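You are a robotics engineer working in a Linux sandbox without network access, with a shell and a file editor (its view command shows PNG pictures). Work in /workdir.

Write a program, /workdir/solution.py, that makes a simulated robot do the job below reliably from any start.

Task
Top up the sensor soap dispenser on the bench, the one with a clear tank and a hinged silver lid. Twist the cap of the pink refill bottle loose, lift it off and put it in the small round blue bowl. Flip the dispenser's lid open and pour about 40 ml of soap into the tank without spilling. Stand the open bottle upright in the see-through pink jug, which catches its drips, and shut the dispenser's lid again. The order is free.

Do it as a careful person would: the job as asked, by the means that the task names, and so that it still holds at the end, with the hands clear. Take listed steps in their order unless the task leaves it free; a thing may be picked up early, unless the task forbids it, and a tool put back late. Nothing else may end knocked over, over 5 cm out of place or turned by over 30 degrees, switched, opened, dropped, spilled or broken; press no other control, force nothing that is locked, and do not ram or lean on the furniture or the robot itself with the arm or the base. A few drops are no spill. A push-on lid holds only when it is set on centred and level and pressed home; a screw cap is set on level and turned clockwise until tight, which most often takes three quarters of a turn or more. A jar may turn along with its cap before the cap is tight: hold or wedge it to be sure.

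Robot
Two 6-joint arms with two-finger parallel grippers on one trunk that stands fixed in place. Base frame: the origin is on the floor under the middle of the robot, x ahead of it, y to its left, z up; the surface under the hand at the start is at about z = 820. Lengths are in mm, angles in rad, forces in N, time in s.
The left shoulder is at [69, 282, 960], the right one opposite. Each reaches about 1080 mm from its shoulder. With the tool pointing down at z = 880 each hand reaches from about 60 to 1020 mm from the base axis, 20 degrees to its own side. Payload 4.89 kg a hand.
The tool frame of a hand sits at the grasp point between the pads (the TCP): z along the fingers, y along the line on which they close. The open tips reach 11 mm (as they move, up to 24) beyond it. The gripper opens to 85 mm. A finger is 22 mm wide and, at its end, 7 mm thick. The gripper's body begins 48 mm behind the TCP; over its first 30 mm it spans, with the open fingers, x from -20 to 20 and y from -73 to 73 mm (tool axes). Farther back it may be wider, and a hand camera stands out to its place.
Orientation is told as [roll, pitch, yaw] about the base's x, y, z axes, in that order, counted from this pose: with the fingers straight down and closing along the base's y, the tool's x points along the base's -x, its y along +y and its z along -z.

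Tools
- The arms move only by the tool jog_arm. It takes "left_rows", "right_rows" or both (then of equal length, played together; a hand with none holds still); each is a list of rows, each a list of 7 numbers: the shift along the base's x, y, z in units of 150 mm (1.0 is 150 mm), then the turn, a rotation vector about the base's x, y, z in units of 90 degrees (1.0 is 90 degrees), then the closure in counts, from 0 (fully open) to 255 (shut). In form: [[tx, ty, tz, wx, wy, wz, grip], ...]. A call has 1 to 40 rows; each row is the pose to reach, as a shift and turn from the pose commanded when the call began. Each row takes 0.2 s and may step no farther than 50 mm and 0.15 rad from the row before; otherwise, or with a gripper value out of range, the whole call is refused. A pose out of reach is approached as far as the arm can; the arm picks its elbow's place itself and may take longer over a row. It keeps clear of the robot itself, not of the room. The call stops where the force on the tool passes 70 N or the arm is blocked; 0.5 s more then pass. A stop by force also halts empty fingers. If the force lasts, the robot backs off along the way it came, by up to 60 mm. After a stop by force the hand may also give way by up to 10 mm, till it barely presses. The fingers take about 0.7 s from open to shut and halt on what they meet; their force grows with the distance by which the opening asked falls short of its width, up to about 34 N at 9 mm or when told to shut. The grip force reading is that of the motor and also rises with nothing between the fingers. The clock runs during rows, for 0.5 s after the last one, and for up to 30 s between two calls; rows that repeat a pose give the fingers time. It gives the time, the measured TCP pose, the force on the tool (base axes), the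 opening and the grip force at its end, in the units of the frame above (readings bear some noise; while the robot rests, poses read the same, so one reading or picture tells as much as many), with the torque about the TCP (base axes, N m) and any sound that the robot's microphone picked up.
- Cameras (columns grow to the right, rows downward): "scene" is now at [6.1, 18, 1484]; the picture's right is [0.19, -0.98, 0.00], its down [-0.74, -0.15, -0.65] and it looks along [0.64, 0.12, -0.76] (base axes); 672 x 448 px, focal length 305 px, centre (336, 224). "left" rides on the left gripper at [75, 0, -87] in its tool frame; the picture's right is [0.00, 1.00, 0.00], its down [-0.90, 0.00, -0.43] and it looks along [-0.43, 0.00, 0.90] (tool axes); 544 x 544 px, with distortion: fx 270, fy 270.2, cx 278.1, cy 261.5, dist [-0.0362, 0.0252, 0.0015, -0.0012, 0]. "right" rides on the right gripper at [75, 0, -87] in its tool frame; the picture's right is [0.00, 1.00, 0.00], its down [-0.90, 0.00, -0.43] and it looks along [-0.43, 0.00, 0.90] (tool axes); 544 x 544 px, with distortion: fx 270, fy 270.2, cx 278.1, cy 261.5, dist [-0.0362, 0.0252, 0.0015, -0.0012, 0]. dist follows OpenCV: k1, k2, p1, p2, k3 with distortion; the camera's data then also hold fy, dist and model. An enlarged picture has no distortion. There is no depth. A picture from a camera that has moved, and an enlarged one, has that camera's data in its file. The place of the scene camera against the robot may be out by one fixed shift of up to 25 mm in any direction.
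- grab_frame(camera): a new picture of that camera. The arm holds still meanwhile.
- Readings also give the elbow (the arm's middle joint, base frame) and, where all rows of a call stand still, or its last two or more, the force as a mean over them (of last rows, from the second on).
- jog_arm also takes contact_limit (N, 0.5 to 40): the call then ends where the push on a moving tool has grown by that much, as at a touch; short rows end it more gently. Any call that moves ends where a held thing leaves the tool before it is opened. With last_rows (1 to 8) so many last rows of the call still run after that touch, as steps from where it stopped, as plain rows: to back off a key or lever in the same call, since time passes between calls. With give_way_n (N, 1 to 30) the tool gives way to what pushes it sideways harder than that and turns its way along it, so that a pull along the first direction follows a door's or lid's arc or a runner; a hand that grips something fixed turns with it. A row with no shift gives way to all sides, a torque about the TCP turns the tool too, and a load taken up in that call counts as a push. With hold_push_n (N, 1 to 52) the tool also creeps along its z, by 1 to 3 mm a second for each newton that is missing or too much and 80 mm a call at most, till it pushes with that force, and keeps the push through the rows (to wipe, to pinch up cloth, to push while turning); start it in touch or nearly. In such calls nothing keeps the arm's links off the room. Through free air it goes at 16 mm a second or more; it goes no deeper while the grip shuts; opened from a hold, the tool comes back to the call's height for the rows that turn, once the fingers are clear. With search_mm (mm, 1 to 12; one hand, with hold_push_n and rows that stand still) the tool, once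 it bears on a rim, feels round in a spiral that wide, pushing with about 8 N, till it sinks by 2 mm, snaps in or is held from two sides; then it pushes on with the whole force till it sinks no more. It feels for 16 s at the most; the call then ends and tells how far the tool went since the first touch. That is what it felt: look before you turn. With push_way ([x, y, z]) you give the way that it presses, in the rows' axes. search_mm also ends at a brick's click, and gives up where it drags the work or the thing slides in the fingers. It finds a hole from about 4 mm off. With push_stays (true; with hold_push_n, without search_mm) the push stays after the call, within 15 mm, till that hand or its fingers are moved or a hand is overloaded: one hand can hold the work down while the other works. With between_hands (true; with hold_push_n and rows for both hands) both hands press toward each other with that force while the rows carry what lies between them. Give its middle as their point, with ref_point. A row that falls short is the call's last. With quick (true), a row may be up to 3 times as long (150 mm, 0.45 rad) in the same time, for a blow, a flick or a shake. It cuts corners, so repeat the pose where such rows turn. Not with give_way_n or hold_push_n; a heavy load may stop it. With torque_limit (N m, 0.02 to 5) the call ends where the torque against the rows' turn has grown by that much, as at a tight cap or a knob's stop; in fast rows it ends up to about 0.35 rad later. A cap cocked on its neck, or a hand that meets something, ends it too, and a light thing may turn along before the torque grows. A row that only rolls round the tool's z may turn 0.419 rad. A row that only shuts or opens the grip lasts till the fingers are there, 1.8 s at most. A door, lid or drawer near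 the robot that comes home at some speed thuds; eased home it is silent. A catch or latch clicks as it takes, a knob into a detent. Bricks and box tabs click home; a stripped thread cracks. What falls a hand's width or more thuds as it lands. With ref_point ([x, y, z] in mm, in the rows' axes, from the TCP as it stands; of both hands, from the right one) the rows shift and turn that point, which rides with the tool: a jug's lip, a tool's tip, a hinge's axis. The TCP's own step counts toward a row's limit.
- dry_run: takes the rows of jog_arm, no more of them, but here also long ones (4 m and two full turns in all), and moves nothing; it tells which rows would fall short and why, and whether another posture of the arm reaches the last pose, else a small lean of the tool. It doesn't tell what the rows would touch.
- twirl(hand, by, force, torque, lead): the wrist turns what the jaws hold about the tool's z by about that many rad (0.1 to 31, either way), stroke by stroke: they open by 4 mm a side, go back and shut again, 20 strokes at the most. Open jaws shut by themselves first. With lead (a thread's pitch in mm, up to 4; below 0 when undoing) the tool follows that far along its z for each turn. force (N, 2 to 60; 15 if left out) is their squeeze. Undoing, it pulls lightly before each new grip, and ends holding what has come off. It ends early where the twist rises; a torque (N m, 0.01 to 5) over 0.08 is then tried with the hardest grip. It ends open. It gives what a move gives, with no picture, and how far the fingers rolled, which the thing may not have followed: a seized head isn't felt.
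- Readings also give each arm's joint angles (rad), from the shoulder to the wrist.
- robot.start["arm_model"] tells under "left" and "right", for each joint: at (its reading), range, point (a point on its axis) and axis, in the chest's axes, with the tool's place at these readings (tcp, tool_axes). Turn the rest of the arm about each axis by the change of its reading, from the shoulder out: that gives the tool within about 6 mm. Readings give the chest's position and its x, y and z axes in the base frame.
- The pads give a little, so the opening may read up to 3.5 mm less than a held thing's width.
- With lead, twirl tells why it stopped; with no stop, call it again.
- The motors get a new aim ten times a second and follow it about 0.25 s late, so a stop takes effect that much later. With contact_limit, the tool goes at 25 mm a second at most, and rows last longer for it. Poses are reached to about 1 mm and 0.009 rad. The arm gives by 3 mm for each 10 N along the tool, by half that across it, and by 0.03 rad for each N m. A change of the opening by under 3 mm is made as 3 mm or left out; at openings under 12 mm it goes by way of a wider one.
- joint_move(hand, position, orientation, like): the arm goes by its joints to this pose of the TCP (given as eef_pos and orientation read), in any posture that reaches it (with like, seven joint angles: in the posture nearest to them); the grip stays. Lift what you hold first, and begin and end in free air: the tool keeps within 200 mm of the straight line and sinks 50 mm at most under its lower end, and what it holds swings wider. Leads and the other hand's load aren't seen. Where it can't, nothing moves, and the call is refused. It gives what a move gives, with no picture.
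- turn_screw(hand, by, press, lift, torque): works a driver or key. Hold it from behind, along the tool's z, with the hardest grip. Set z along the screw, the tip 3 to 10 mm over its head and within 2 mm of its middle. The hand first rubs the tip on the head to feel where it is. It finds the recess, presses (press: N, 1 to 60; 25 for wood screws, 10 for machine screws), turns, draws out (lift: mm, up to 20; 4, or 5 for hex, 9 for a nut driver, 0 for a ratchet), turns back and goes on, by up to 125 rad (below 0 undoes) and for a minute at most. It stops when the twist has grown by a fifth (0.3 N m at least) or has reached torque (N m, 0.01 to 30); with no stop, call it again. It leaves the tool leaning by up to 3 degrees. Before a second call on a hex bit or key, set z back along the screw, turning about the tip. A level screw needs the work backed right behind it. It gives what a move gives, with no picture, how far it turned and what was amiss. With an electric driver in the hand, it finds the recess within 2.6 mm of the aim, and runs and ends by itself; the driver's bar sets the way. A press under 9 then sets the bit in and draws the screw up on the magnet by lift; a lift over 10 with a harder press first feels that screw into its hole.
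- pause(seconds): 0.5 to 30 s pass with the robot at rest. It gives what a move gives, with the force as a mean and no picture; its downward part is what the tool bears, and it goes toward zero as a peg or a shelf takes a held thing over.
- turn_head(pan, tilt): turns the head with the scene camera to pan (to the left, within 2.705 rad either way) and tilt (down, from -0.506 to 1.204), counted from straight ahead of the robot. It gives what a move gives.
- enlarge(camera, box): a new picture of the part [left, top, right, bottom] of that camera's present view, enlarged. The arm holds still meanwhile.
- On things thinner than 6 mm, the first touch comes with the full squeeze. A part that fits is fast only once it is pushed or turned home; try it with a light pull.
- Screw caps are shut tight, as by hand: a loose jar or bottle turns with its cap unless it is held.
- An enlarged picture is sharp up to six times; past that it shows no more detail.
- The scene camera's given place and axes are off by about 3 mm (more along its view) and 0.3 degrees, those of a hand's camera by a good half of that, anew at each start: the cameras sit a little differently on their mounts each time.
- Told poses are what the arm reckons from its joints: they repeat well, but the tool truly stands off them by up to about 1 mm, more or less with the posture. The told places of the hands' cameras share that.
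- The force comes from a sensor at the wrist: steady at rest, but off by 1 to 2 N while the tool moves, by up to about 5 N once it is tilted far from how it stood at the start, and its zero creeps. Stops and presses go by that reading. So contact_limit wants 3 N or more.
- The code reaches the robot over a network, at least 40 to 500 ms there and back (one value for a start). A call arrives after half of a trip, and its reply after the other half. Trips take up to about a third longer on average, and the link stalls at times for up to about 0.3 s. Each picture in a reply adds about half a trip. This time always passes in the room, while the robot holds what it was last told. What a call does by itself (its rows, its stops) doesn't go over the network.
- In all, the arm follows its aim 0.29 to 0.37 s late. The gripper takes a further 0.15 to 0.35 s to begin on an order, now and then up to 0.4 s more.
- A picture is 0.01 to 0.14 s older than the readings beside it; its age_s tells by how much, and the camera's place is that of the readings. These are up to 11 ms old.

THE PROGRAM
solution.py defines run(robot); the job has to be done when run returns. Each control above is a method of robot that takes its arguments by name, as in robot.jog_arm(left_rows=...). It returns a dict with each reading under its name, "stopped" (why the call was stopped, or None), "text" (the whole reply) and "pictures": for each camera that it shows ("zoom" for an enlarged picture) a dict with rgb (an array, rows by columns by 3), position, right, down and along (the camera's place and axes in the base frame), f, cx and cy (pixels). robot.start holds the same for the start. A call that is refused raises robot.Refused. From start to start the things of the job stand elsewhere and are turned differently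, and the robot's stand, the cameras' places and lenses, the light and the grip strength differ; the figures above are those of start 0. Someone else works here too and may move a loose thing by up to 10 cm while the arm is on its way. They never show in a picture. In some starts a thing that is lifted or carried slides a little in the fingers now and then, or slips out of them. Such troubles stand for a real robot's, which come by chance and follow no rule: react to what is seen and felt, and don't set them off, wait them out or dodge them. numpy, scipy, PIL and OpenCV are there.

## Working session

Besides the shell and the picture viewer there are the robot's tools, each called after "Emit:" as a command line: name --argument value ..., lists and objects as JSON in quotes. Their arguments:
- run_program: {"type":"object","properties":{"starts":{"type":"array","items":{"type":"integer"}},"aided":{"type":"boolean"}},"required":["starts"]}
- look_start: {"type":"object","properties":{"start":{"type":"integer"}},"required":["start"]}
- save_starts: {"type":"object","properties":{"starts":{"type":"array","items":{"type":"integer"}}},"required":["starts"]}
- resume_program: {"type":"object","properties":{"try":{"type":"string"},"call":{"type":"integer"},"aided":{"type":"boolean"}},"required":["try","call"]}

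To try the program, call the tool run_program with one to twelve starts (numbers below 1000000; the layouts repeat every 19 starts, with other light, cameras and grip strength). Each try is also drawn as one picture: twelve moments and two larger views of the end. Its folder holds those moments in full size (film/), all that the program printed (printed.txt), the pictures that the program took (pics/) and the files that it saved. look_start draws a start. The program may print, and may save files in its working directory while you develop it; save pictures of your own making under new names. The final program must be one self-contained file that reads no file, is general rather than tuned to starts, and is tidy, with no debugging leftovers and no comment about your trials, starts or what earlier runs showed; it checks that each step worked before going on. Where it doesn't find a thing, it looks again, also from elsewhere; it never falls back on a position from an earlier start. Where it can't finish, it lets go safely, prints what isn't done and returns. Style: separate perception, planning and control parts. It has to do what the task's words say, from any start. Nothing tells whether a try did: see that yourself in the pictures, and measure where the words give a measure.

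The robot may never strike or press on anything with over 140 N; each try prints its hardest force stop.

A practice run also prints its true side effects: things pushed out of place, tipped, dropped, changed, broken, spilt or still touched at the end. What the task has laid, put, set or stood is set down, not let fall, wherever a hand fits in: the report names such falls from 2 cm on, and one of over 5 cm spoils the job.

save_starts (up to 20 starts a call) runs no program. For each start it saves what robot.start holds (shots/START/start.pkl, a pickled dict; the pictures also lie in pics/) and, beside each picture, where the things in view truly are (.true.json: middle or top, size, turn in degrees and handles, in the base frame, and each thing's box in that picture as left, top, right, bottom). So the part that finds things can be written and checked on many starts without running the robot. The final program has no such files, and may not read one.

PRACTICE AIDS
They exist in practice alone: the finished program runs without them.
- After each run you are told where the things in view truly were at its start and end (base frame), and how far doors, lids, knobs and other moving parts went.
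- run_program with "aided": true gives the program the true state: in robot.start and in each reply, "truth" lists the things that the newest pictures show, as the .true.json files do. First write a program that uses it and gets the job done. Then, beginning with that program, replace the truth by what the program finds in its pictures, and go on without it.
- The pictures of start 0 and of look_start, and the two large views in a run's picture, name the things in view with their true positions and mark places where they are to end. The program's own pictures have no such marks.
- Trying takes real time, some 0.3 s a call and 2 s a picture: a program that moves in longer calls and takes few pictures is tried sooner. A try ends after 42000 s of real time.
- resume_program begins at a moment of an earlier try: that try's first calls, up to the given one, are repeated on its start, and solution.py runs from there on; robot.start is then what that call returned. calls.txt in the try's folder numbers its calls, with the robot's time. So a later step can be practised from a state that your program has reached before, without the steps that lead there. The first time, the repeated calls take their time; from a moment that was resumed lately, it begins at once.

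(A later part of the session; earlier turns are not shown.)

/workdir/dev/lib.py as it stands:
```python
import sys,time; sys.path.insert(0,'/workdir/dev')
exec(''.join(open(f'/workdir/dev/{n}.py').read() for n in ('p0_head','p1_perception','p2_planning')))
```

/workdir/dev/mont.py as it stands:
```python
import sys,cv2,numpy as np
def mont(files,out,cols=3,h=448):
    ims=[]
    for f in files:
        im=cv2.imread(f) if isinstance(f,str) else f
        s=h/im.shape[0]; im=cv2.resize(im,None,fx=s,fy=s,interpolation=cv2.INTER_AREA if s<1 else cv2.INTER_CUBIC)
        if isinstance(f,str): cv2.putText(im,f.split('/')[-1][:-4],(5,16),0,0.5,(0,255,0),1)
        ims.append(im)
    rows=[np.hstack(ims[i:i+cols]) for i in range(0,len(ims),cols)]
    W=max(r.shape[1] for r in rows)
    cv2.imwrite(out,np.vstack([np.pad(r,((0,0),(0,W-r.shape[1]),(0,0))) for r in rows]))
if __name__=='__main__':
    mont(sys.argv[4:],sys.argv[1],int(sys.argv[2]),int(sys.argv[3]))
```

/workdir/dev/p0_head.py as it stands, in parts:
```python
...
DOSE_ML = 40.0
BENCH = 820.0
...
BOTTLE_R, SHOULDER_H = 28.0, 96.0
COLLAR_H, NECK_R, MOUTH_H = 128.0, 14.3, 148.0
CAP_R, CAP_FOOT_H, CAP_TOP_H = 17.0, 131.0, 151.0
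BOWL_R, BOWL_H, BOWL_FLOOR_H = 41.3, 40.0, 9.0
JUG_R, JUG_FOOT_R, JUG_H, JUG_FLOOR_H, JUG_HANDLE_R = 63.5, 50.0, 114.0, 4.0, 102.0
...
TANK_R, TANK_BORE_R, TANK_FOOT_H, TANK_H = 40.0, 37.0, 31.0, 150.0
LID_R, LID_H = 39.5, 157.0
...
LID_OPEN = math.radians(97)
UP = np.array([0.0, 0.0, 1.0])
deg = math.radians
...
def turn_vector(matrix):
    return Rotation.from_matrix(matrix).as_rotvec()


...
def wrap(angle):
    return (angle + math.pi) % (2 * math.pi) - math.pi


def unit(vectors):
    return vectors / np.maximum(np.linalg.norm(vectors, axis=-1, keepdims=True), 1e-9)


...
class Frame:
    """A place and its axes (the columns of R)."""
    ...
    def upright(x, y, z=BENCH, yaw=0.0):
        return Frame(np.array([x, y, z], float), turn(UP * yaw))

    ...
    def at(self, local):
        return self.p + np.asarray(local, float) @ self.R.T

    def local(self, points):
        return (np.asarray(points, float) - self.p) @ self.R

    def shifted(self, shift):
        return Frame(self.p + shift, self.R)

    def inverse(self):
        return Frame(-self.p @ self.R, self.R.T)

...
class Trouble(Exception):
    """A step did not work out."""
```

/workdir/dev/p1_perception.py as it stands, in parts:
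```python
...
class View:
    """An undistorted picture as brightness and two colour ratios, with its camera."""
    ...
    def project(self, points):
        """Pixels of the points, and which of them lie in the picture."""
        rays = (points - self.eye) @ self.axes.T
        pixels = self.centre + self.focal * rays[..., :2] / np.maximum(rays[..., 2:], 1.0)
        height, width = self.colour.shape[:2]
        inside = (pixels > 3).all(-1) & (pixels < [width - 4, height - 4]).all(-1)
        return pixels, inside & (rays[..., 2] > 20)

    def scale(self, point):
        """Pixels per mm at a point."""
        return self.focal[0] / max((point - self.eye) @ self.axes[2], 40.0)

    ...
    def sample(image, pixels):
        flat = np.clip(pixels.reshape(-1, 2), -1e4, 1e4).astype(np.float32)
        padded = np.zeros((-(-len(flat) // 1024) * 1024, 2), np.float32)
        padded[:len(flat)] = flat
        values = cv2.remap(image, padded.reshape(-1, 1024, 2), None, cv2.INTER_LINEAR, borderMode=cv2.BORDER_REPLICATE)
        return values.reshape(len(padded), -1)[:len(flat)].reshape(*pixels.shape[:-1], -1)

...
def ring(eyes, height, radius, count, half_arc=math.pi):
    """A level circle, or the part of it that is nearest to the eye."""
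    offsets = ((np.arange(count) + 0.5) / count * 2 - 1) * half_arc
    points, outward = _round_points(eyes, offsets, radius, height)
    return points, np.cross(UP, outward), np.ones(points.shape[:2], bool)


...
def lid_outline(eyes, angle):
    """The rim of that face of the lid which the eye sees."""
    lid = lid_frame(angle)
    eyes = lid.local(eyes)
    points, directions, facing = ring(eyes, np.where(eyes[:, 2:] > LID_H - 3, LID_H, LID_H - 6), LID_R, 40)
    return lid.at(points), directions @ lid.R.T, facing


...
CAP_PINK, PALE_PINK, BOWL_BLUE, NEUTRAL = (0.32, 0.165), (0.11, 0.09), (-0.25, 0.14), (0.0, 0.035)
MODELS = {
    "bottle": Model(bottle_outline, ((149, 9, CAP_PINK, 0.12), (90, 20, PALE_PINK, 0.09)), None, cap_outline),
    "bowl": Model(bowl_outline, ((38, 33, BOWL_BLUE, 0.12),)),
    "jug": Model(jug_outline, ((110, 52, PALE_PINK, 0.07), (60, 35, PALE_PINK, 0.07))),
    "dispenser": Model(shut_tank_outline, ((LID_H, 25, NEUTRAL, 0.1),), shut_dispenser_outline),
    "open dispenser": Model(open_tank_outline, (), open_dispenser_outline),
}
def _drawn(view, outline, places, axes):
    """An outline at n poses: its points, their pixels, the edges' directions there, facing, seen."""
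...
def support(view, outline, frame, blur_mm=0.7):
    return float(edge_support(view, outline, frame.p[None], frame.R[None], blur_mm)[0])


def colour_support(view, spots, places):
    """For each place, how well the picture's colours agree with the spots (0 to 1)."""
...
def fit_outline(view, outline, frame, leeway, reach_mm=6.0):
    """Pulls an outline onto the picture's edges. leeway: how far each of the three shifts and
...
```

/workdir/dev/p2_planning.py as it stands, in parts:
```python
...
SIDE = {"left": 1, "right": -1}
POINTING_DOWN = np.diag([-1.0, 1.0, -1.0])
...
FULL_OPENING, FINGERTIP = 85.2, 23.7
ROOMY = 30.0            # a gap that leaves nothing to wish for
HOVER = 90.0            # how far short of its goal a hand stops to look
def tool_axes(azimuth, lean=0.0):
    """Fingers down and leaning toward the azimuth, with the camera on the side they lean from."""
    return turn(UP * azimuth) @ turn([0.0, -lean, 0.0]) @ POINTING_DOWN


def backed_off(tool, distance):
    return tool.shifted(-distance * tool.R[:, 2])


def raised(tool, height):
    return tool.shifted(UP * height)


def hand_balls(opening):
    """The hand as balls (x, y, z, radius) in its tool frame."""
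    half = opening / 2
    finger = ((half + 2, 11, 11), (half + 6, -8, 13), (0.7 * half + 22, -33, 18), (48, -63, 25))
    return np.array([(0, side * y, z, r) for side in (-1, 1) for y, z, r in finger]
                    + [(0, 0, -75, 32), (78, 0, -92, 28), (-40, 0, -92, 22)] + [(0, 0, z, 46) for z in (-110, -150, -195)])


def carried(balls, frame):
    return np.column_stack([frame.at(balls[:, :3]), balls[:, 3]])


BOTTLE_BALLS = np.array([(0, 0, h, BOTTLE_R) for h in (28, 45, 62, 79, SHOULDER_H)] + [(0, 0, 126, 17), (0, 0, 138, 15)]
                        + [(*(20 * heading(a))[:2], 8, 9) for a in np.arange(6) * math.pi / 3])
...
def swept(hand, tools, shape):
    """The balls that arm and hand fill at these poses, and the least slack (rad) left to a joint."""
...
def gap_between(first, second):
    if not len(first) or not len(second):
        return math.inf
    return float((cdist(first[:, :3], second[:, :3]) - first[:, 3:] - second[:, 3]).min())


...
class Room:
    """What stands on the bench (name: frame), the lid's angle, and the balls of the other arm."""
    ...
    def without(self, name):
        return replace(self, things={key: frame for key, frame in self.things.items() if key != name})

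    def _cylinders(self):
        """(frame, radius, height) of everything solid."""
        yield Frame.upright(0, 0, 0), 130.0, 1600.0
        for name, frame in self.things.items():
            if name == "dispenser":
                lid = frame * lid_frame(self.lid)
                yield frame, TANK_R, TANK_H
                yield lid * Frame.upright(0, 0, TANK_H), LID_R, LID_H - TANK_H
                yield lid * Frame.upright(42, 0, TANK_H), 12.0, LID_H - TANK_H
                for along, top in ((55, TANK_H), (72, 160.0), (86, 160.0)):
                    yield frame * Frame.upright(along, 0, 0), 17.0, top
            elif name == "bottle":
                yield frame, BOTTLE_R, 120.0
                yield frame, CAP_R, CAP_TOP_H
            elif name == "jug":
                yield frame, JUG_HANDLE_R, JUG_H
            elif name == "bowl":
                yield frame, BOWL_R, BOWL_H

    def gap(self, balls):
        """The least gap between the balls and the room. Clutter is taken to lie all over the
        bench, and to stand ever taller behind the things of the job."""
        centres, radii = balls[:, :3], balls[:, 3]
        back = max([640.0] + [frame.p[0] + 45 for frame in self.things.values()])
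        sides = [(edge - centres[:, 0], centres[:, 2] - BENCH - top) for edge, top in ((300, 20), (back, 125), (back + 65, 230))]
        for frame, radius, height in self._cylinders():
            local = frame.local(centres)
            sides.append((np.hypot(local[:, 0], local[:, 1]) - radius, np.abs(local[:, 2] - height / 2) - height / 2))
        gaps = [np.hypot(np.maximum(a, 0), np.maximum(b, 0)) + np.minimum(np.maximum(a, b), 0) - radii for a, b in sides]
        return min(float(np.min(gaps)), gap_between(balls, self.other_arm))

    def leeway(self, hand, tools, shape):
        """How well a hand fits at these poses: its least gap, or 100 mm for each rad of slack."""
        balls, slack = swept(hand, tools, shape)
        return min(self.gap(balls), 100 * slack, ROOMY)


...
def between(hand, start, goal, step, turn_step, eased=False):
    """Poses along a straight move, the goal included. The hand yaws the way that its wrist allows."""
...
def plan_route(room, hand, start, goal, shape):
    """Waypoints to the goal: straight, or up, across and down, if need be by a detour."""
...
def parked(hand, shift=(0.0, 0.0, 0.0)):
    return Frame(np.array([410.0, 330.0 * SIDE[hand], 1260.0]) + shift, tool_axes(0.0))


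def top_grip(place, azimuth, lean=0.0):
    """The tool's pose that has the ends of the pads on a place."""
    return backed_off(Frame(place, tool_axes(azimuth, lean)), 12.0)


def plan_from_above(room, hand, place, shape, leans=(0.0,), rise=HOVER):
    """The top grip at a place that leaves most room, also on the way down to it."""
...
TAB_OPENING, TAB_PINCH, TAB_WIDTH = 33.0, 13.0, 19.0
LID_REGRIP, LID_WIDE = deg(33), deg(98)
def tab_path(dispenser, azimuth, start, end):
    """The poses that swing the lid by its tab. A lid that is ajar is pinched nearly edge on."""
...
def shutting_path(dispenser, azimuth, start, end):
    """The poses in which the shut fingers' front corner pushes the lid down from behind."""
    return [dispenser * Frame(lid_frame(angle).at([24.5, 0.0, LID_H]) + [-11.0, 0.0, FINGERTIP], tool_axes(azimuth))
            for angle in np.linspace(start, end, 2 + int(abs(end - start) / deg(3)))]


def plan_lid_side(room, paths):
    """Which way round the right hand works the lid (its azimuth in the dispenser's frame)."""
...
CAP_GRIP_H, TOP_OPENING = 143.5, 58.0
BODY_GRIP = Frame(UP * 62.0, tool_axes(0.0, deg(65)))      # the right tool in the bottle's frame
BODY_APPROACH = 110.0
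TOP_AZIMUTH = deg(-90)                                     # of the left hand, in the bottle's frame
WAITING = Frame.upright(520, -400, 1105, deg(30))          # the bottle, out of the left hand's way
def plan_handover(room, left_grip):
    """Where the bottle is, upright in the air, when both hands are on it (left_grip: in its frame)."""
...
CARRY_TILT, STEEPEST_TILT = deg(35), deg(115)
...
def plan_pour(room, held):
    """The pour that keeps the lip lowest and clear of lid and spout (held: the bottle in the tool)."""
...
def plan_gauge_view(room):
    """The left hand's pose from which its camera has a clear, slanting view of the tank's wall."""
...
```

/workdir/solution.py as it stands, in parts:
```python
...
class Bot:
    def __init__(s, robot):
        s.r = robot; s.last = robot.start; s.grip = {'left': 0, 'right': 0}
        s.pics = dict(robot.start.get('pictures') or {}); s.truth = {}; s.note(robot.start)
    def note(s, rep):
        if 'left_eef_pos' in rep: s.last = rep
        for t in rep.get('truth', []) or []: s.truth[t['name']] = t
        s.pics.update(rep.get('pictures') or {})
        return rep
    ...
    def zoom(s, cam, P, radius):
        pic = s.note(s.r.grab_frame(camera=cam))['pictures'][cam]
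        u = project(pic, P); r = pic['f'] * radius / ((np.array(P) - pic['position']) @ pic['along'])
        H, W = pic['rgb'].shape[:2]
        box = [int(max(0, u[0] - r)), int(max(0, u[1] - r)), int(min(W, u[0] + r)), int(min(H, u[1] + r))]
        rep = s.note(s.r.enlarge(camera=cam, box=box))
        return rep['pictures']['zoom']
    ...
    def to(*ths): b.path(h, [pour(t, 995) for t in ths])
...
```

```bash
cd /workdir/dev; python3 - <<'E'
p='p2_planning.py'; s=open(p).read()
old=s[s.index("        centres, radii = balls[:, :3], balls[:, 3]\n        back"):s.index("    def leeway(self")]
new='''        def distance(aside, above):
            outside = np.hypot(np.maximum(aside, 0), np.maximum(above, 0))
            return float((outside + np.minimum(np.maximum(aside, above), 0) - balls[:, 3]).min())

        back = max([640.0] + [frame.p[0] + 45 for frame in self.things.values()])
        gaps = [(ROOMY + distance(edge - balls[:, 0], balls[:, 2] - BENCH - top)) / 2
                for edge, top in ((300, 20), (back, 125), (back + 65, 230))]
        for frame, radius, height in self._cylinders():
            x, y, z = frame.local(balls[:, :3]).T
            gaps.append(distance(np.hypot(x, y) - radius, np.abs(z - height / 2) - height / 2))
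        return min(*gaps, gap_between(balls, self.other_arm))

'''
s=s.replace(old,new)
s=s.replace('''Clutter is taken to lie all over the
        bench, and to stand ever taller behind the things of the job."""''','''Clutter, which counts by half, is taken
        to lie all over the bench and to stand ever taller behind the things of the job."""''')
open(p,'w').write(s)
E
cat >> p1_perception.py <<'E'


def lid_angle(view, dispenser):
    """How far the dispenser's lid stands open."""
    angles = np.radians(np.arange(0, 103, 2))
    return float(angles[np.argmax([support(view, lambda eyes: lid_outline(eyes, a), dispenser, 1.0) for a in angles])])


def soap_level(view, dispenser):
    """The height of the dark line that the soap's surface draws on the tank's near wall."""
    heights = np.arange(TANK_FOOT_H + 12, TANK_H - 25, 0.1)
    wall = ring(dispenser.local(view.eye)[None], 0.0, TANK_BORE_R - 0.5, 61, deg(60))[0]
    pixels, _ = view.project(dispenser.at(wall + heights[:, None, None] * UP))
    brightness = view.sample(view.colour, pixels)[..., 0].mean(1)
    return float(heights[ndimage.gaussian_filter1d(brightness, 6, order=2).argmax()])


def cap_in_bowl(view, bowl):
    x, y = np.meshgrid(*[np.arange(-20, 21, 4.0)] * 2)
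    places = bowl.at(np.stack([x.ravel(), y.ravel(), 0 * x.ravel()], 1))
    return colour_support(view, ((BOWL_FLOOR_H + 18, 6, CAP_PINK, 0.14),), places).max() > 0.6
E
cat > p3_control.py <<'E'


# ======================================================================
# CONTROL
# ======================================================================

class Body:
    """The robot's controls, in frames and mm."""
    BRISK, GENTLE = (45.0, 0.11), (28.0, 0.07)      # longest shift and turn of a row

    def __init__(self, robot):
        self.robot, self.readings = robot, robot.start
        self.asked = dict.fromkeys(SIDE, FULL_OPENING)

    def call(self, control, **arguments):
        try:
            reply = getattr(self.robot, control)(**arguments)
        except self.robot.Refused as refusal:
            raise Trouble(f"{control} was refused: {refusal}") from refusal
        if "left_eef_pos" in reply:
            self.readings = reply
        return reply

    def tool(self, hand):
        turned = Rotation.from_euler("xyz", self.readings[f"{hand}_orientation"]).as_matrix()
        return Frame(np.array(self.readings[f"{hand}_eef_pos"], float), turned @ POINTING_DOWN)

    def opening(self, hand):
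        return self.readings[f"{hand}_opening"]

    def view(self, camera):
        return View(self.call("grab_frame", camera=camera)["pictures"][camera])

    def close_view(self, camera, wide, place, radius):
        """An enlarged picture of what lies about a place in a wide view."""
        centre, half = wide.project(place)[0], radius * wide.scale(place)
        size = np.array(wide.colour.shape[1::-1])
        centre = np.clip(centre, half, size - half)
        box = [int(edge) for edge in (*(centre - half), *(centre + half))]
        return View(self.call("enlarge", camera=camera, box=box)["pictures"]["zoom"], wide.tint)

    def follow(self, hand, tools, **limits):
        """Plays the poses, one a row. Gives the reason if the move was stopped."""
        closure = round(255 * (1 - self.asked[hand] / FULL_OPENING))
        while tools:
            now, rows = self.tool(hand), []
            for tool in tools[:40]:
                rotation = turn_vector(tool.R @ now.R.T)
                if rows and np.linalg.norm(rotation) > 2.0:
                    break
                rows.append([*((tool.p - now.p) / 150).tolist(), *(rotation / deg(90)).tolist(), closure])
            stopped = self.call("jog_arm", **{f"{hand}_rows": rows}, **limits)["stopped"]
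            if stopped:
                return stopped
            tools = tools[len(rows):]
        return None

    def glide(self, hand, route, pace=BRISK):
        legs = zip([self.tool(hand)] + route, route)
        stopped = self.follow(hand, [tool for a, b in legs for tool in between(hand, a, b, *pace, eased=True)])
        if stopped or np.linalg.norm(self.tool(hand).p - route[-1].p) > 6:
            raise Trouble(f"the {hand} hand did not get where it should: {stopped or 'it fell short'}")

    def feel(self, hand, goal, force=4.0, step=4.0):
        """Goes slowly toward the goal. Tells whether the hand met something."""
        return bool(self.follow(hand, between(hand, self.tool(hand), goal, step, 0.05), contact_limit=force))

    def grip(self, hand, opening):
        """Asks for an opening, and gives the one that the fingers come to."""
        self.asked[hand] = opening
        self.follow(hand, [self.tool(hand)] * 3)
        return self.opening(hand)


@dataclass(frozen=True)
class Load:
    """What a hand holds: its name, its frame in the tool's, and its width between the fingers."""
    name: str
    held: Frame
    width: float


class Job:
    """The steps of the job. Each one checks its result and raises Trouble if it has none."""
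    SURE = {"bottle": 0.4, "bowl": 0.4, "jug": 0.3, "dispenser": 0.35}
    LOOKOUTS = ((0.0, (0, 0, 0)), (0.3, (60, -130, -30)), (-0.3, (60, 130, -30)))
    MOVED_AT_MOST = 130.0

    def __init__(self, robot):
        self.body, self.room = Body(robot), Room({})
        self.loads = dict.fromkeys(SIDE)
        self.poured = 0.0

    # --- moving and looking

    def shape(self, hand):
        balls, load = hand_balls(self.body.opening(hand)), self.loads[hand]
        return np.vstack([balls, carried(BOTTLE_BALLS, load.held)]) if load and load.name == "bottle" else balls

    def room_for(self, hand):
        other = "left" if hand == "right" else "right"
        return replace(self.room, other_arm=swept(other, [self.body.tool(other)], self.shape(other))[0])

    def travel(self, hand, goal):
        route = plan_route(self.room_for(hand), hand, self.body.tool(hand), goal, self.shape(hand))
        self.body.glide(hand, route, Body.GENTLE if self.loads[hand] else Body.BRISK)
        self.check_load(hand)

    def check_load(self, hand):
        load = self.loads[hand]
        if load and self.body.opening(hand) < load.width - 8:
            self.loads[hand] = None
            raise Trouble(f"the {load.name} slipped out of the {hand} hand")

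    def note(self, name, frame):
        self.room = replace(self.room, things={**self.room.things, name: frame})

    def model(self, name):
        return MODELS["open dispenser" if name == "dispenser" and self.room.lid > deg(60) else name]

    def survey(self, names, lookout=0, ruled_out=()):
        """Looks over the whole bench with the head and the free hands."""
        pan, shift = self.LOOKOUTS[lookout % len(self.LOOKOUTS)]
        free = [hand for hand in SIDE if not self.loads[hand]]
        for hand in free:
            self.travel(hand, parked(hand, shift))
        self.body.call("turn_head", pan=pan, tilt=0.9)
        views = [self.body.view(camera) for camera in ["scene"] + free]
        for name in names:
            found = candidates(views, self.model(name), (280, 800), (-700, 700), 5.0, 3 + len(ruled_out))
            self.note(name, next(frame for _, frame in found
                                 if all(np.linalg.norm(frame.p - place) > 20 for place in ruled_out)))

    def find(self, name, hand, vantage):
        """Looks at a thing from vantage(its frame), and again from there if it stands elsewhere."""
        misses, ruled_out = 0, []
        for _ in range(7):
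            expected = self.room.things[name]
            self.travel(hand, vantage(expected))
            score, frame = pinpoint(self.body.view(hand), self.model(name), expected.p, self.MOVED_AT_MOST)
            if score < self.SURE[name]:
                ruled_out = ruled_out[-1:] + [expected.p]
                self.survey([name], misses, ruled_out)
                misses += 1
                continue
            self.note(name, frame)
            if np.linalg.norm(frame.p - expected.p) < 20 and abs(wrap(frame.yaw - expected.yaw)) < deg(15):
                return frame
        raise Trouble(f"the {name} is not to be found")

    def above(self, hand, name, height, leans=(0.0,), rise=0.0):
        """A vantage straight above a thing."""
        return lambda frame: plan_from_above(self.room_for(hand).without(name), hand, frame.at(UP * height),
                                             self.shape(hand), leans, rise)

    def withdraw(self, hand, distance):
        self.body.glide(hand, [backed_off(self.body.tool(hand), distance)])

    # --- the lid

    def open_lid(self):
        def paths(dispenser, azimuth):
            return tab_path(dispenser, azimuth, 0.0, LID_REGRIP) + tab_path(dispenser, azimuth, LID_REGRIP, LID_WIDE)

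        def vantage(dispenser):
            return dispenser * Frame(np.array([20.0, 0.0, 290.0]), tool_axes(plan_lid_side(self.room, paths)))

        dispenser = self.find("dispenser", "right", vantage)
        azimuth = plan_lid_side(self.room, paths)
        self.body.asked["right"] = TAB_OPENING
        for start, end in ((0.0, LID_REGRIP), (LID_REGRIP, LID_WIDE)):
            path = tab_path(dispenser, azimuth, start, end)
            self.body.glide("right", [backed_off(path[0], 30)])
            if self.body.feel("right", path[0]):
                raise Trouble("the fingers met something short of the lid's tab")
            if self.body.grip("right", TAB_PINCH) < TAB_WIDTH - 2.5:
                raise Trouble("the fingers missed the lid's tab")
            self.body.follow("right", path)
            self.body.grip("right", TAB_OPENING)
            self.withdraw("right", 30)
        self.room = replace(self.room, lid=LID_OPEN)
        self.body.asked["right"] = FULL_OPENING
        self.body.glide("right", [raised(self.body.tool("right"), 30)])
        self.travel("right", raised(vantage(dispenser), 50))
        self.room = replace(self.room, lid=lid_angle(self.body.view("right"), dispenser))
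        if self.room.lid < deg(85):
            raise Trouble("the lid is not open")
        self.travel("right", parked("right"))

    def shut_lid(self):
        def paths(dispenser, azimuth):
            return shutting_path(dispenser, azimuth, deg(118), deg(10))

        def vantage(dispenser):
            return dispenser * Frame(np.array([0.0, 0.0, 340.0]), tool_axes(plan_lid_side(self.room, paths)))

        dispenser = self.find("dispenser", "right", vantage)
        path = paths(dispenser, plan_lid_side(self.room, paths))
        self.body.asked["right"] = 0.0
        self.body.glide("right", [raised(path[0], 70), path[0]])
        self.body.follow("right", path)
        met = self.body.feel("right", raised(path[-1], -22), 8.0, 2.0)
        height = self.body.tool("right").p[2] - FINGERTIP - BENCH
        self.withdraw("right", 40)
        self.room = replace(self.room, lid=0.0)
        self.body.asked["right"] = FULL_OPENING
        self.travel("right", raised(vantage(dispenser), -50))
        self.room = replace(self.room, lid=lid_angle(self.body.view("right"), dispenser))
        if not met or abs(height - LID_H) > 4 or self.room.lid > deg(6):
            raise Trouble("the lid is not shut")

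    # --- the bottle and its cap

    def take_from_above(self, tool, name, frame, width):
        """The left hand comes down to the pose and shuts on a thing of this width."""
        self.body.glide("left", [backed_off(tool, 35)])
        if self.body.feel("left", tool, 5.0):
            raise Trouble(f"the left hand met something on its way down to the {name}")
        if abs(self.body.grip("left", 0.0) - width) > 3.5:
            raise Trouble(f"the left hand has no grip on the {name}")
        self.loads["left"] = Load(name, tool.inverse() * frame, width)

    def fetch_bottle(self):
        def grip(bottle):
            return plan_from_above(self.room_for("left").without("bottle"), "left", bottle.at(UP * CAP_GRIP_H),
                                   hand_balls(TOP_OPENING), np.radians([0, 15, 30, 40]))

        self.body.asked["left"] = TOP_OPENING
        bottle = self.find("bottle", "left", lambda frame: raised(grip(frame), HOVER))
        self.take_from_above(grip(bottle), "bottle", bottle, 2 * CAP_R)
        self.room = self.room.without("bottle")
        self.body.glide("left", [raised(self.body.tool("left"), 45)], Body.GENTLE)
        self.check_load("left")

    def pass_to_right(self):
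        left_grip = self.loads["left"].held.inverse()
        azimuth = math.atan2(left_grip.R[1, 1], left_grip.R[0, 1]) - deg(90)
        left_grip = Frame.upright(0, 0, 0, TOP_AZIMUTH - azimuth) * left_grip
        bottle = plan_handover(self.room, left_grip)
        self.travel("left", bottle * left_grip)
        tool = bottle * BODY_GRIP
        self.body.asked["right"] = FULL_OPENING
        self.travel("right", backed_off(tool, BODY_APPROACH))
        self.body.view("right")
        self.body.glide("right", [backed_off(tool, 55)])
        if self.body.feel("right", tool):
            raise Trouble("the right hand met something on its way to the bottle")
        if abs(self.body.grip("right", 0.0) - 2 * BOTTLE_R) > 4:
            raise Trouble("the right hand has no grip on the bottle")
        self.loads = {"left": None, "right": Load("bottle", BODY_GRIP.inverse(), 2 * BOTTLE_R)}
        self.body.grip("left", TOP_OPENING)
        self.withdraw("left", 60)

    def bottle_in_hand(self):
        return self.body.tool("right") * self.loads["right"].held

    def take_top(self, outline, name, width):
        """The left hand finds the top of the bottle that the right one holds, and grips it."""
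        bottle = self.bottle_in_hand()
        grip = top_grip(UP * CAP_GRIP_H, TOP_AZIMUTH)
        self.body.asked["left"] = TOP_OPENING
        self.travel("left", backed_off(bottle * grip, 70))
        self.body.view("right")
        bottle, share = fit_outline(self.body.view("left"), outline, bottle, (8, 8, 0, 0, 0, 0), 9.0)
        if share < 0.5:
            raise Trouble("the bottle's top is not where it should be")
        self.take_from_above(bottle * grip, name, bottle, width)

    def undo_cap(self):
        self.take_top(cap_outline, "cap", 2 * CAP_R)
        reply = self.body.call("twirl", hand="left", by=-12, force=30, torque=2, lead=-3)
        if "come off" not in (reply["stopped"] or ""):
            raise Trouble("the cap does not come off")
        self.body.glide("left", [backed_off(self.body.tool("left"), 60)], Body.GENTLE)
        self.check_load("left")

    def lay_cap_in_bowl(self):
        self.travel("right", WAITING * self.loads["right"].held.inverse())
        bowl = self.find("bowl", "left", self.above("left", "bowl", 170))
        tool = self.above("left", "bowl", 170)(bowl)
        floor = raised(tool, BENCH + BOWL_FLOOR_H + FINGERTIP - tool.p[2])
        self.body.glide("left", [raised(floor, 50)], Body.GENTLE)
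        met = self.body.feel("left", raised(floor, -5), 3.0, 3.0)
        if not met or self.body.tool("left").p[2] > floor.p[2] + 15:
            raise Trouble("the cap did not come down on the bowl's floor")
        self.loads["left"] = None
        self.body.grip("left", 2 * CAP_R + 8)
        self.body.glide("left", [raised(floor, 45), raised(floor, 150)])
        if not cap_in_bowl(self.body.view("left"), bowl):
            raise Trouble("the cap is not in the bowl")

    def pass_to_left(self):
        self.travel("left", parked("left"))
        bottle = plan_handover(self.room, top_grip(UP * CAP_GRIP_H, TOP_AZIMUTH))
        self.travel("right", bottle * self.loads["right"].held.inverse())
        self.take_top(mouth_outline, "bottle", 2 * NECK_R)
        self.loads["right"] = None
        self.body.grip("right", FULL_OPENING)
        self.withdraw("right", BODY_APPROACH)
        self.check_load("left")
        self.travel("right", parked("right"))

    def stand_bottle_in_jug(self):
        vantage = self.above("left", "jug", JUG_H + CAP_GRIP_H + 35)
        jug = self.find("jug", "left", vantage)
        tool = vantage(jug)
        foot_place = (tool * self.loads["left"].held).p
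        floor = tool.shifted(jug.at(UP * JUG_FLOOR_H) - foot_place)
        self.body.glide("left", [raised(floor, JUG_H + 20), raised(floor, 25)], Body.GENTLE)
        met = self.body.feel("left", raised(floor, -12), 3.0, 2.0)
        if not met:
            raise Trouble("the bottle did not come down on the jug's floor")
        self.loads["left"] = None
        self.body.grip("left", TOP_OPENING)
        self.body.glide("left", [raised(self.body.tool("left"), 110)])
        standing = Frame.upright(*jug.p[:2], BENCH + JUG_FLOOR_H)
        standing, share = fit_outline(self.body.view("left"), mouth_outline, standing, (10, 10, 0, 0, 0, 0), 10.0)
        if share < 0.5:
            raise Trouble("the bottle does not stand in the jug")
        self.note("bottle", standing)
        self.travel("left", parked("left"))

    # --- pouring

    def pour(self):
        load = self.loads["right"]
        grip = load.held.inverse()

        def vantage(_):
            pour = plan_pour(self.room, load.held)
            tools = [pour.bottle(tilt) * grip for tilt in pour.tilts]
            tools += [raised(tools[0], HOVER), self.body.tool("right")]
            return plan_gauge_view(replace(self.room, other_arm=swept("right", tools, self.shape("right"))[0]))

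        self.body.asked["left"] = FULL_OPENING
        dispenser = self.find("dispenser", "left", vantage)
        pour = plan_pour(self.room, load.held)
        wide = self.body.view("left")

        def volume():
            view = self.body.close_view("left", wide, dispenser.at(UP * 80), 85)
            return soap_level(view, dispenser) * math.pi * TANK_BORE_R ** 2 / 1000

        empty = volume()
        self.travel("right", raised(pour.bottle(CARRY_TILT) * grip, HOVER))
        self.body.glide("right", [pour.bottle(CARRY_TILT) * grip, pour.bottle(deg(42)) * grip], Body.GENTLE)
        tilt = deg(50)
        while self.poured < DOSE_ML - 2 and tilt < STEEPEST_TILT:
            dwell = 2 if self.poured < DOSE_ML - 15 else 1
            tilts = [tilt - deg(4), tilt - deg(1)] + [tilt] * dwell + [tilt - deg(8)]
            self.body.follow("right", [pour.bottle(t, tilt - deg(8)) * grip for t in tilts])
            self.body.call("pause", seconds=0.5)
            self.check_load("right")
            before, self.poured = self.poured, volume() - empty
            if self.poured - before < 2:
                tilt += deg(2.5 if self.poured < 2 else 1)
        back = np.linspace(tilt - deg(10), CARRY_TILT, 20)
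        self.body.follow("right", [pour.bottle(t) * grip for t in back])
        self.poured = volume() - empty
        self.body.glide("right", [raised(self.body.tool("right"), HOVER)], Body.GENTLE)
        self.travel("right", WAITING * grip)
        if self.poured < 0.8 * DOSE_ML:
            raise Trouble(f"only {self.poured:.0f} ml came out")


def run(robot):
    job = Job(robot)
    try:
        job.survey(["dispenser", "bottle", "bowl", "jug"])
        for step in (job.open_lid, job.fetch_bottle, job.pass_to_right, job.undo_cap, job.lay_cap_in_bowl,
                     job.pour, job.pass_to_left, job.stand_bottle_in_jug, job.shut_lid):
            step()
        job.travel("right", parked("right"))
        print(f"Done: {job.poured:.0f} ml poured.")
    except Trouble as trouble:
        print("Not done:", trouble)
E
cat > dbg.py <<'E'

# ---- development log (not part of the final program)
import pickle as _pk, functools as _ft
_L = open('log.txt', 'w'); _T = {}; _B = [None]; _N = [0]
def _log(*a): print(f"[{_N[0]} t{_B[0].readings['time_s']:.0f}]" if _B[0] else '', *a, file=_L, flush=True)
def _r(v, n=1): return np.round(np.asarray(v, float), n).tolist()
_NAMES = {'soap refill bottle': 'bottle', 'soap refill bottle cap': 'cap', 'soap bowl': 'bowl', 'sensor soap dispenser': 'disp', 'sensor soap dispenser lid': 'lid', 'sensor soap dispenser switch': 'switch'}
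_TRUTH = {}
_call = Body.call
def _call2(self, control, **kw):
    _B[0] = self
    rep = _call(self, control, **kw); _N[0] += 1
    if rep.get('stopped'): _log('STOP', control, rep['stopped'][:110])
    for line in rep.get('text', '').split('\n'):
        if any(w in line for w in ('sound', 'thud', 'click', 'heard')): _log('SOUND', line[:150])
    if rep.get('truth') and rep.get('pictures'):
        _TRUTH[_N[0]] = (rep['truth'], {h: (self.tool(h).p, self.tool(h).R, self.opening(h)) for h in SIDE}); _pk.dump(_TRUTH, open('truth.pkl', 'wb'))
        for t in rep['truth']:
            n = _NAMES.get(t['name'], 'jug' if t['name'].endswith('mug') else None)
            if n:
                old = _T.get(n); _T[n] = t
                if old and n in ('bowl', 'jug', 'disp') and np.linalg.norm(np.subtract(old['centre'], t['centre'])[:2]) > 3: _log('MOVED', n, old['centre'], t['centre'])
    return rep
Body.call = _call2
def _true(name):
    if name == 'dispenser' and all(k in _T for k in ('lid', 'disp')):
        piv, d = np.array(_T['lid']['pivot'][:2]), np.array(_T['disp']['centre'][:2]); u = unit(d - piv)
        return piv + 41.5 * u, math.atan2(u[1], u[0])
    if name == 'jug' and name in _T: return np.array(_T[name].get('top', _T[name]['centre'])[:2]), 0
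    if name in _T: return np.array(_T[name]['centre'][:2]), 0
def _err(name, f):
    t = _true(name)
    return '' if t is None else f'err {_r(f.p[:2] - t[0])}' + (f' yaw {math.degrees(wrap(f.yaw - t[1])):.1f}' if name == 'dispenser' else '')
_pin = pinpoint
def pinpoint(view, model, near, radius):
    s, f = _pin(view, model, near, radius); key = [k for k, m in MODELS.items() if m is model][0]
    _log('pinpoint', key, f'score {s:.2f}', _r(f.p[:2]), _err(key.replace('open ', ''), f)); return s, f
_cand = candidates
def candidates(views, model, xr, yr, step, count=3):
    c = _cand(views, model, xr, yr, step, count)
    if step > 4:
        key = [k for k, m in MODELS.items() if m is model][0]; _log('survey', key, f'{c[0][0]:.2f}/{c[1][0]:.2f}', _r(c[0][1].p[:2]), _err(key.replace('open ', ''), c[0][1]))
    return c
def _wrapf(name, fmt):
    f = globals()[name]
    def g(*a, **k):
        r = f(*a, **k); _log(name, fmt(r)); return r
    globals()[name] = g
_wrapf('lid_angle', lambda r: f"{math.degrees(r):.0f} true {_T.get('lid', {}).get('now')}")
_wrapf('soap_level', lambda r: f"{r:.1f} tilt {math.degrees((_B[0].tool('right') * BODY_GRIP.inverse()).tilt):.1f}" + _inhand())
_wrapf('cap_in_bowl', str)
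_wrapf('plan_handover', lambda r: f'{_r(r.p, 0)} {math.degrees(r.yaw):.0f}')
def _inhand():
    return f" inhand {_r((_B[0].tool('right') * BODY_GRIP.inverse()).local(_T['bottle']['centre']))} {_T['bottle'].get('tilt')}" if 'bottle' in _T else ''
def _wrapm(cls, name, fmt=None):
    f = getattr(cls, name)
    def g(self, *a, **k):
        if fmt is None: _log('==', name)
        try: r = f(self, *a, **k)
        except Trouble as e: _log('TROUBLE in', name, e); raise
        if fmt: _log(name, fmt(self, r, *a))
        return r
    setattr(cls, name, g)
for _n in ('open_lid', 'fetch_bottle', 'pass_to_right', 'undo_cap', 'lay_cap_in_bowl', 'pour', 'pass_to_left', 'stand_bottle_in_jug', 'shut_lid'):
    if hasattr(Job, _n): _wrapm(Job, _n)
_wrapm(Body, 'grip', lambda s, r, h, o: f"{h} {o:.0f} -> {r} F {s.readings[h + '_contact_force']}")
_wrapm(Body, 'feel', lambda s, r, h, g, *a: f"{h} met {r} at {_r(s.tool(h).p)} short {np.linalg.norm(s.tool(h).p - g.p):.1f}")
E
cat > build.sh <<'E'
#!/bin/bash
cd /workdir/dev; cat p0_head.py p1_perception.py p2_planning.py p3_control.py > ../solution.py
[ "$1" = final ] || cat dbg.py >> ../solution.py
[ -n "$2" ] && cat $2 >> ../solution.py
python3 -m py_compile ../solution.py && wc -l ../solution.py
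E
chmod +x build.sh; ./build.sh
```

```text
1200 ../solution.py
```

Emit:
run_program --starts '[1]' --aided true

```text
start 1: the program crashed; ended at 6 s after 5 calls; force stops 0; side effects: none; picture: runs/012_start1/film.png
truly, at the start (base frame, mm): soap refill bottle middle [614.0, -4.0, 894.0], turned -53.0 degrees; soap bowl middle [530.0, 173.0, 840.0], turned -11.0 degrees; sensor soap dispenser lid middle [515.0, -294.0, 975.0], turned to -0.0 degrees (shut 0.0, open 100.0); sensor soap dispenser middle [520.0, -325.0, 895.0], turned 9.0 degrees; pink mug top [573.0, 383.0, 824.0], turned -29.0 degrees; sensor soap dispenser switch middle [528.0, -371.0, 973.0], turned to -0.0 degrees (shut 0.0, open 24.0); soap refill bottle cap middle [614.0, -4.0, 961.0], turned -53.0 degrees
truly, at the end (base frame, mm): soap refill bottle middle [614.0, -4.0, 894.0], turned -53.0 degrees; soap bowl middle [530.0, 173.0, 840.0], turned -11.0 degrees; sensor soap dispenser lid middle [515.0, -294.0, 975.0], turned to -0.0 degrees (shut 0.0, open 100.0); sensor soap dispenser middle [520.0, -325.0, 895.0], turned 9.0 degrees; pink mug top [573.0, 383.0, 824.0], turned -29.0 degrees; sensor soap dispenser switch middle [528.0, -371.0, 973.0], turned to -0.0 degrees (shut 0.0, open 24.0); water mug middle [589.0, 374.0, 877.0], turned -29.0 degrees
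truly, parts that move: sensor soap dispenser lid turns from 0 (shut) to 100 (open) degrees: -0 at the start, -0 to -0 on the way, -0 at the end; sensor soap dispenser switch turns from 0 (shut) to 24 (open) degrees: -0 at the start, -0 to -0 on the way, -0 at the end
Traceback (most recent call last):
  File "solution.py", line 1126, in run
    job.survey(["dispenser", "bottle", "bowl", "jug"])
    ~~~~~~~~~~^^^^^^^^^^^^^^^^^^^^^^^^^^^^^^^^^^^^^^^^
  File "solution.py", line 885, in survey
    views = [self.body.view(camera) for camera in ["scene"] + free]
             ~~~~~~~~~~~~~~^^^^^^^^
  File "solution.py", line 789, in view
    return View(self.call("grab_frame", camera=camera)["pictures"][camera])
                ~~~~~~~~~^^^^^^^^^^^^^^^^^^^^^^^^^^^^^
  File "solution.py", line 1155, in _call2
    if old and n in ('bowl', 'jug', 'disp') and np.linalg.norm(np.subtract(old['centre'], t['centre'])[:2]) > 3: _log('MOVED', n, old['centre'], t['centre'])
                                                                                          ~^^^^^^^^^^
KeyError: 'centre'
```

```bash
cd /workdir/dev; python3 - <<'E'
s=open('dbg.py').read()
s=s.replace("n = _NAMES.get(t['name'], 'jug' if t['name'].endswith('mug') else None)","n = _NAMES.get(t['name'], 'jug' if t['name'] == 'pink mug' else None); t = dict(t); t.setdefault('centre', t.get('top'))")
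open('dbg.py','w').write(s)
E
./build.sh
```

```text
1200 ../solution.py
```

Emit:
run_program --starts '[1]' --aided true

```text
start 1: the program ran to its end; ended at 49 s after 23 calls; force stops 0; side effects: none; picture: runs/013_start1/film.png
truly, at the start (base frame, mm): soap refill bottle middle [614.0, -4.0, 894.0], turned -53.0 degrees; soap bowl middle [530.0, 173.0, 840.0], turned -11.0 degrees; sensor soap dispenser lid middle [515.0, -294.0, 975.0], turned to -0.0 degrees (shut 0.0, open 100.0); sensor soap dispenser middle [520.0, -325.0, 895.0], turned 9.0 degrees; pink mug top [573.0, 383.0, 824.0], turned -29.0 degrees; sensor soap dispenser switch middle [528.0, -371.0, 973.0], turned to -0.0 degrees (shut 0.0, open 24.0); soap refill bottle cap middle [614.0, -4.0, 961.0], turned -53.0 degrees
truly, at the end (base frame, mm): soap refill bottle middle [614.0, -4.0, 894.0], turned -53.0 degrees; soap bowl middle [530.0, 173.0, 840.0], turned -11.0 degrees; sensor soap dispenser lid middle [506.0, -232.0, 1013.0], turned to 98.1 degrees (shut 0.0, open 100.0); sensor soap dispenser middle [518.0, -313.0, 895.0], turned 8.0 degrees; pink mug top [573.0, 383.0, 824.0], turned -29.0 degrees; sensor soap dispenser switch middle [525.0, -360.0, 973.0], turned to -0.0 degrees (shut 0.0, open 24.0); soap refill bottle cap middle [614.0, -4.0, 961.0], turned -53.0 degrees; tumbler middle [770.0, -280.0, 868.0], turned -90.0 degrees; bath thermometer button middle [731.0, -380.0, 834.0], slid to -0.0 (shut 0.0, open 2.0); bath thermometer middle [801.0, -380.0, 826.0], turned 0.0 degrees; water mug middle [589.0, 374.0, 877.0], turned -29.0 degrees; measuring jug middle [784.0, -149.0, 883.0], turned -150.0 degrees; sponge middle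 [610.0, -580.0, 838.0]
truly, parts that move: sensor soap dispenser lid turns from 0 (shut) to 100 (open) degrees: -0 at the start, -0 to 100 on the way, 98.1 at the end; sensor soap dispenser switch turns from 0 (shut) to 24 (open) degrees: -0 at the start, -0 to -0 on the way, -0 at the end; bath thermometer button slides from 0 (shut) to 2 (open) mm: -0 at the start, -0 to -0 on the way, -0 at the end; make-up drawer slides from 0 (shut) to 495 (open) mm: 0 at the start, 0 to 0 on the way, 0 at the end; electric toothbrush button slides from 0 (shut) to 2 (open) mm: -0 at the start, -0 to -0 on the way, -0 at the end
Not done: the lid is not open
```

```bash
cd /workdir; cat $(ls -d runs/* | tail -1)/log.txt
```

```text
[6 t5] survey dispenser 1.21/0.71 [520.0, -295.0] err [4.7, -1.0] yaw 1.3
[6 t5] survey bottle 2.01/0.47 [615.0, -5.0] err [1.0, -1.0]
[6 t5] survey bowl 2.10/0.45 [535.0, 170.0] err [5.0, -3.0]
[6 t5] survey jug 1.27/0.60 [570.0, 380.0] err [-3.0, -3.0]
[6 t5] == open_lid
[8 t14] pinpoint dispenser score 0.66 [516.0, -289.2] err [0.7, 4.8] yaw 0.3
[10 t18] feel right met False at [525.0, -343.3, 995.6] short 0.5
[11 t20] grip right 13 -> 19.8 F [-0.6, -0.5, 0.3]
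[13 t26] grip right 33 -> 33.3 F [-0.3, -0.6, -0.5]
[16 t34] feel right met False at [523.3, -332.5, 1037.6] short 0.7
[17 t36] grip right 13 -> 19.8 F [-1.5, 0.4, -1.8]
[19 t44] grip right 33 -> 33.3 F [-0.1, -0.2, 0.4]
[23 t49] MOVED disp [520.0, -325.0, 895.0] [518.0, -313.0, 895.0]
[23 t49] lid_angle 18 true 98.1
[23 t49] TROUBLE in open_lid the lid is not open
```

```bash
cd /workdir; R=runs/013_start1; cat $R/calls.txt | cut -c1-110 | head -30; cat > dev/ov.py <<'E'
from lib import *
from util import load
import pickle,glob,re
def overlay(pic,items,centre,radius,size=700):
    v=View(pic); rgb=pic['rgb']
    if pic.get('dist') is not None:
        rgb=cv2.undistort(rgb,np.array([[v.focal[0],0,v.centre[0]],[0,v.focal[1],v.centre[1]],[0,0,1]]),np.array(pic['dist'],float))
    c=v.project(np.array(centre,float))[0]; h=radius*v.scale(np.array(centre,float)); s=size/(2*h)
    M=np.array([[s,0,size/2-s*c[0]],[0,s,size/2-s*c[1]]]); im=cv2.warpAffine(rgb[:,:,::-1].copy(),M,(size,size),flags=cv2.INTER_CUBIC)
    im=np.clip(im*(190/np.percentile(im,90)),0,255).astype(np.uint8)
    import lib
    for outline,f,col in items:
        _,px,_,_,seen=lib._drawn(v,outline,f.p[None],f.R[None])
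        for q in px[seen]: cv2.circle(im,tuple(np.round((M@[*q,1])*8).astype(int).tolist()),10,col,-1,cv2.LINE_AA,3)
    return im
def truth(run):
    return pickle.load(open(run+'/truth.pkl','rb'))
G,RED,BL=(0,255,0),(0,0,255),(255,0,0)
E
cd dev; python3 - <<'E'
from ov import *
import glob
print(sorted(glob.glob('../runs/013_start1/pics/*.png')))
fs=sorted(glob.glob('../runs/013_start1/pics/*right.png'))
p=load(fs[-2]); v=View(p); s,f=pinpoint(v,MODELS['dispenser'],np.array([520,-295,820.]),130); print(s,f.p,math.degrees(f.yaw))
T=Frame.upright(515.3,-294,BENCH,deg(-80.5))
g,sh=fit_outline(v,shut_dispenser_outline,f,(10,10,10,0,0,.2)); print(g.p,sh)
q=load(fs[-1])
cv2.imwrite('../v/a.png',np.hstack([overlay(p,[(shut_dispenser_outline,f,G),(shut_dispenser_outline,T,RED)],f.at([25,0,150]),85),overlay(q,[(open_dispenser_outline,f,G)],f.at([0,0,150]),120)]))
E
```

```text
1 2.6 s jog_arm
2 3.9 s jog_arm
3 5.2 s turn_head
4 5.3 s grab_frame
5 5.5 s grab_frame
6 5.7 s grab_frame
7 13.5 s jog_arm
8 13.6 s grab_frame
9 16.0 s jog_arm
10 18.4 s jog_arm
11 20.2 s jog_arm
12 24.0 s jog_arm
13 25.8 s jog_arm
14 26.9 s jog_arm
15 30.9 s jog_arm
16 33.5 s jog_arm
17 35.5 s jog_arm
18 41.9 s jog_arm
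19 43.6 s jog_arm
20 44.8 s jog_arm
21 46.7 s jog_arm
22 49.1 s jog_arm
23 49.2 s grab_frame
['../runs/013_start1/pics/000_left.png', '../runs/013_start1/pics/000_right.png', '../runs/013_start1/pics/000_scene.png', '../runs/013_start1/pics/005_scene.png', '../runs/013_start1/pics/006_left.png', '../runs/013_start1/pics/007_right.png', '../runs/013_start1/pics/010_right.png', '../runs/013_start1/pics/030_right.png']
0.6623168409938978 [ 516.01224152 -289.23925001  820.        ] -80.98509020517443
[ 515.9063683  -289.83826421  821.54267924] 0.4916822275432606
```

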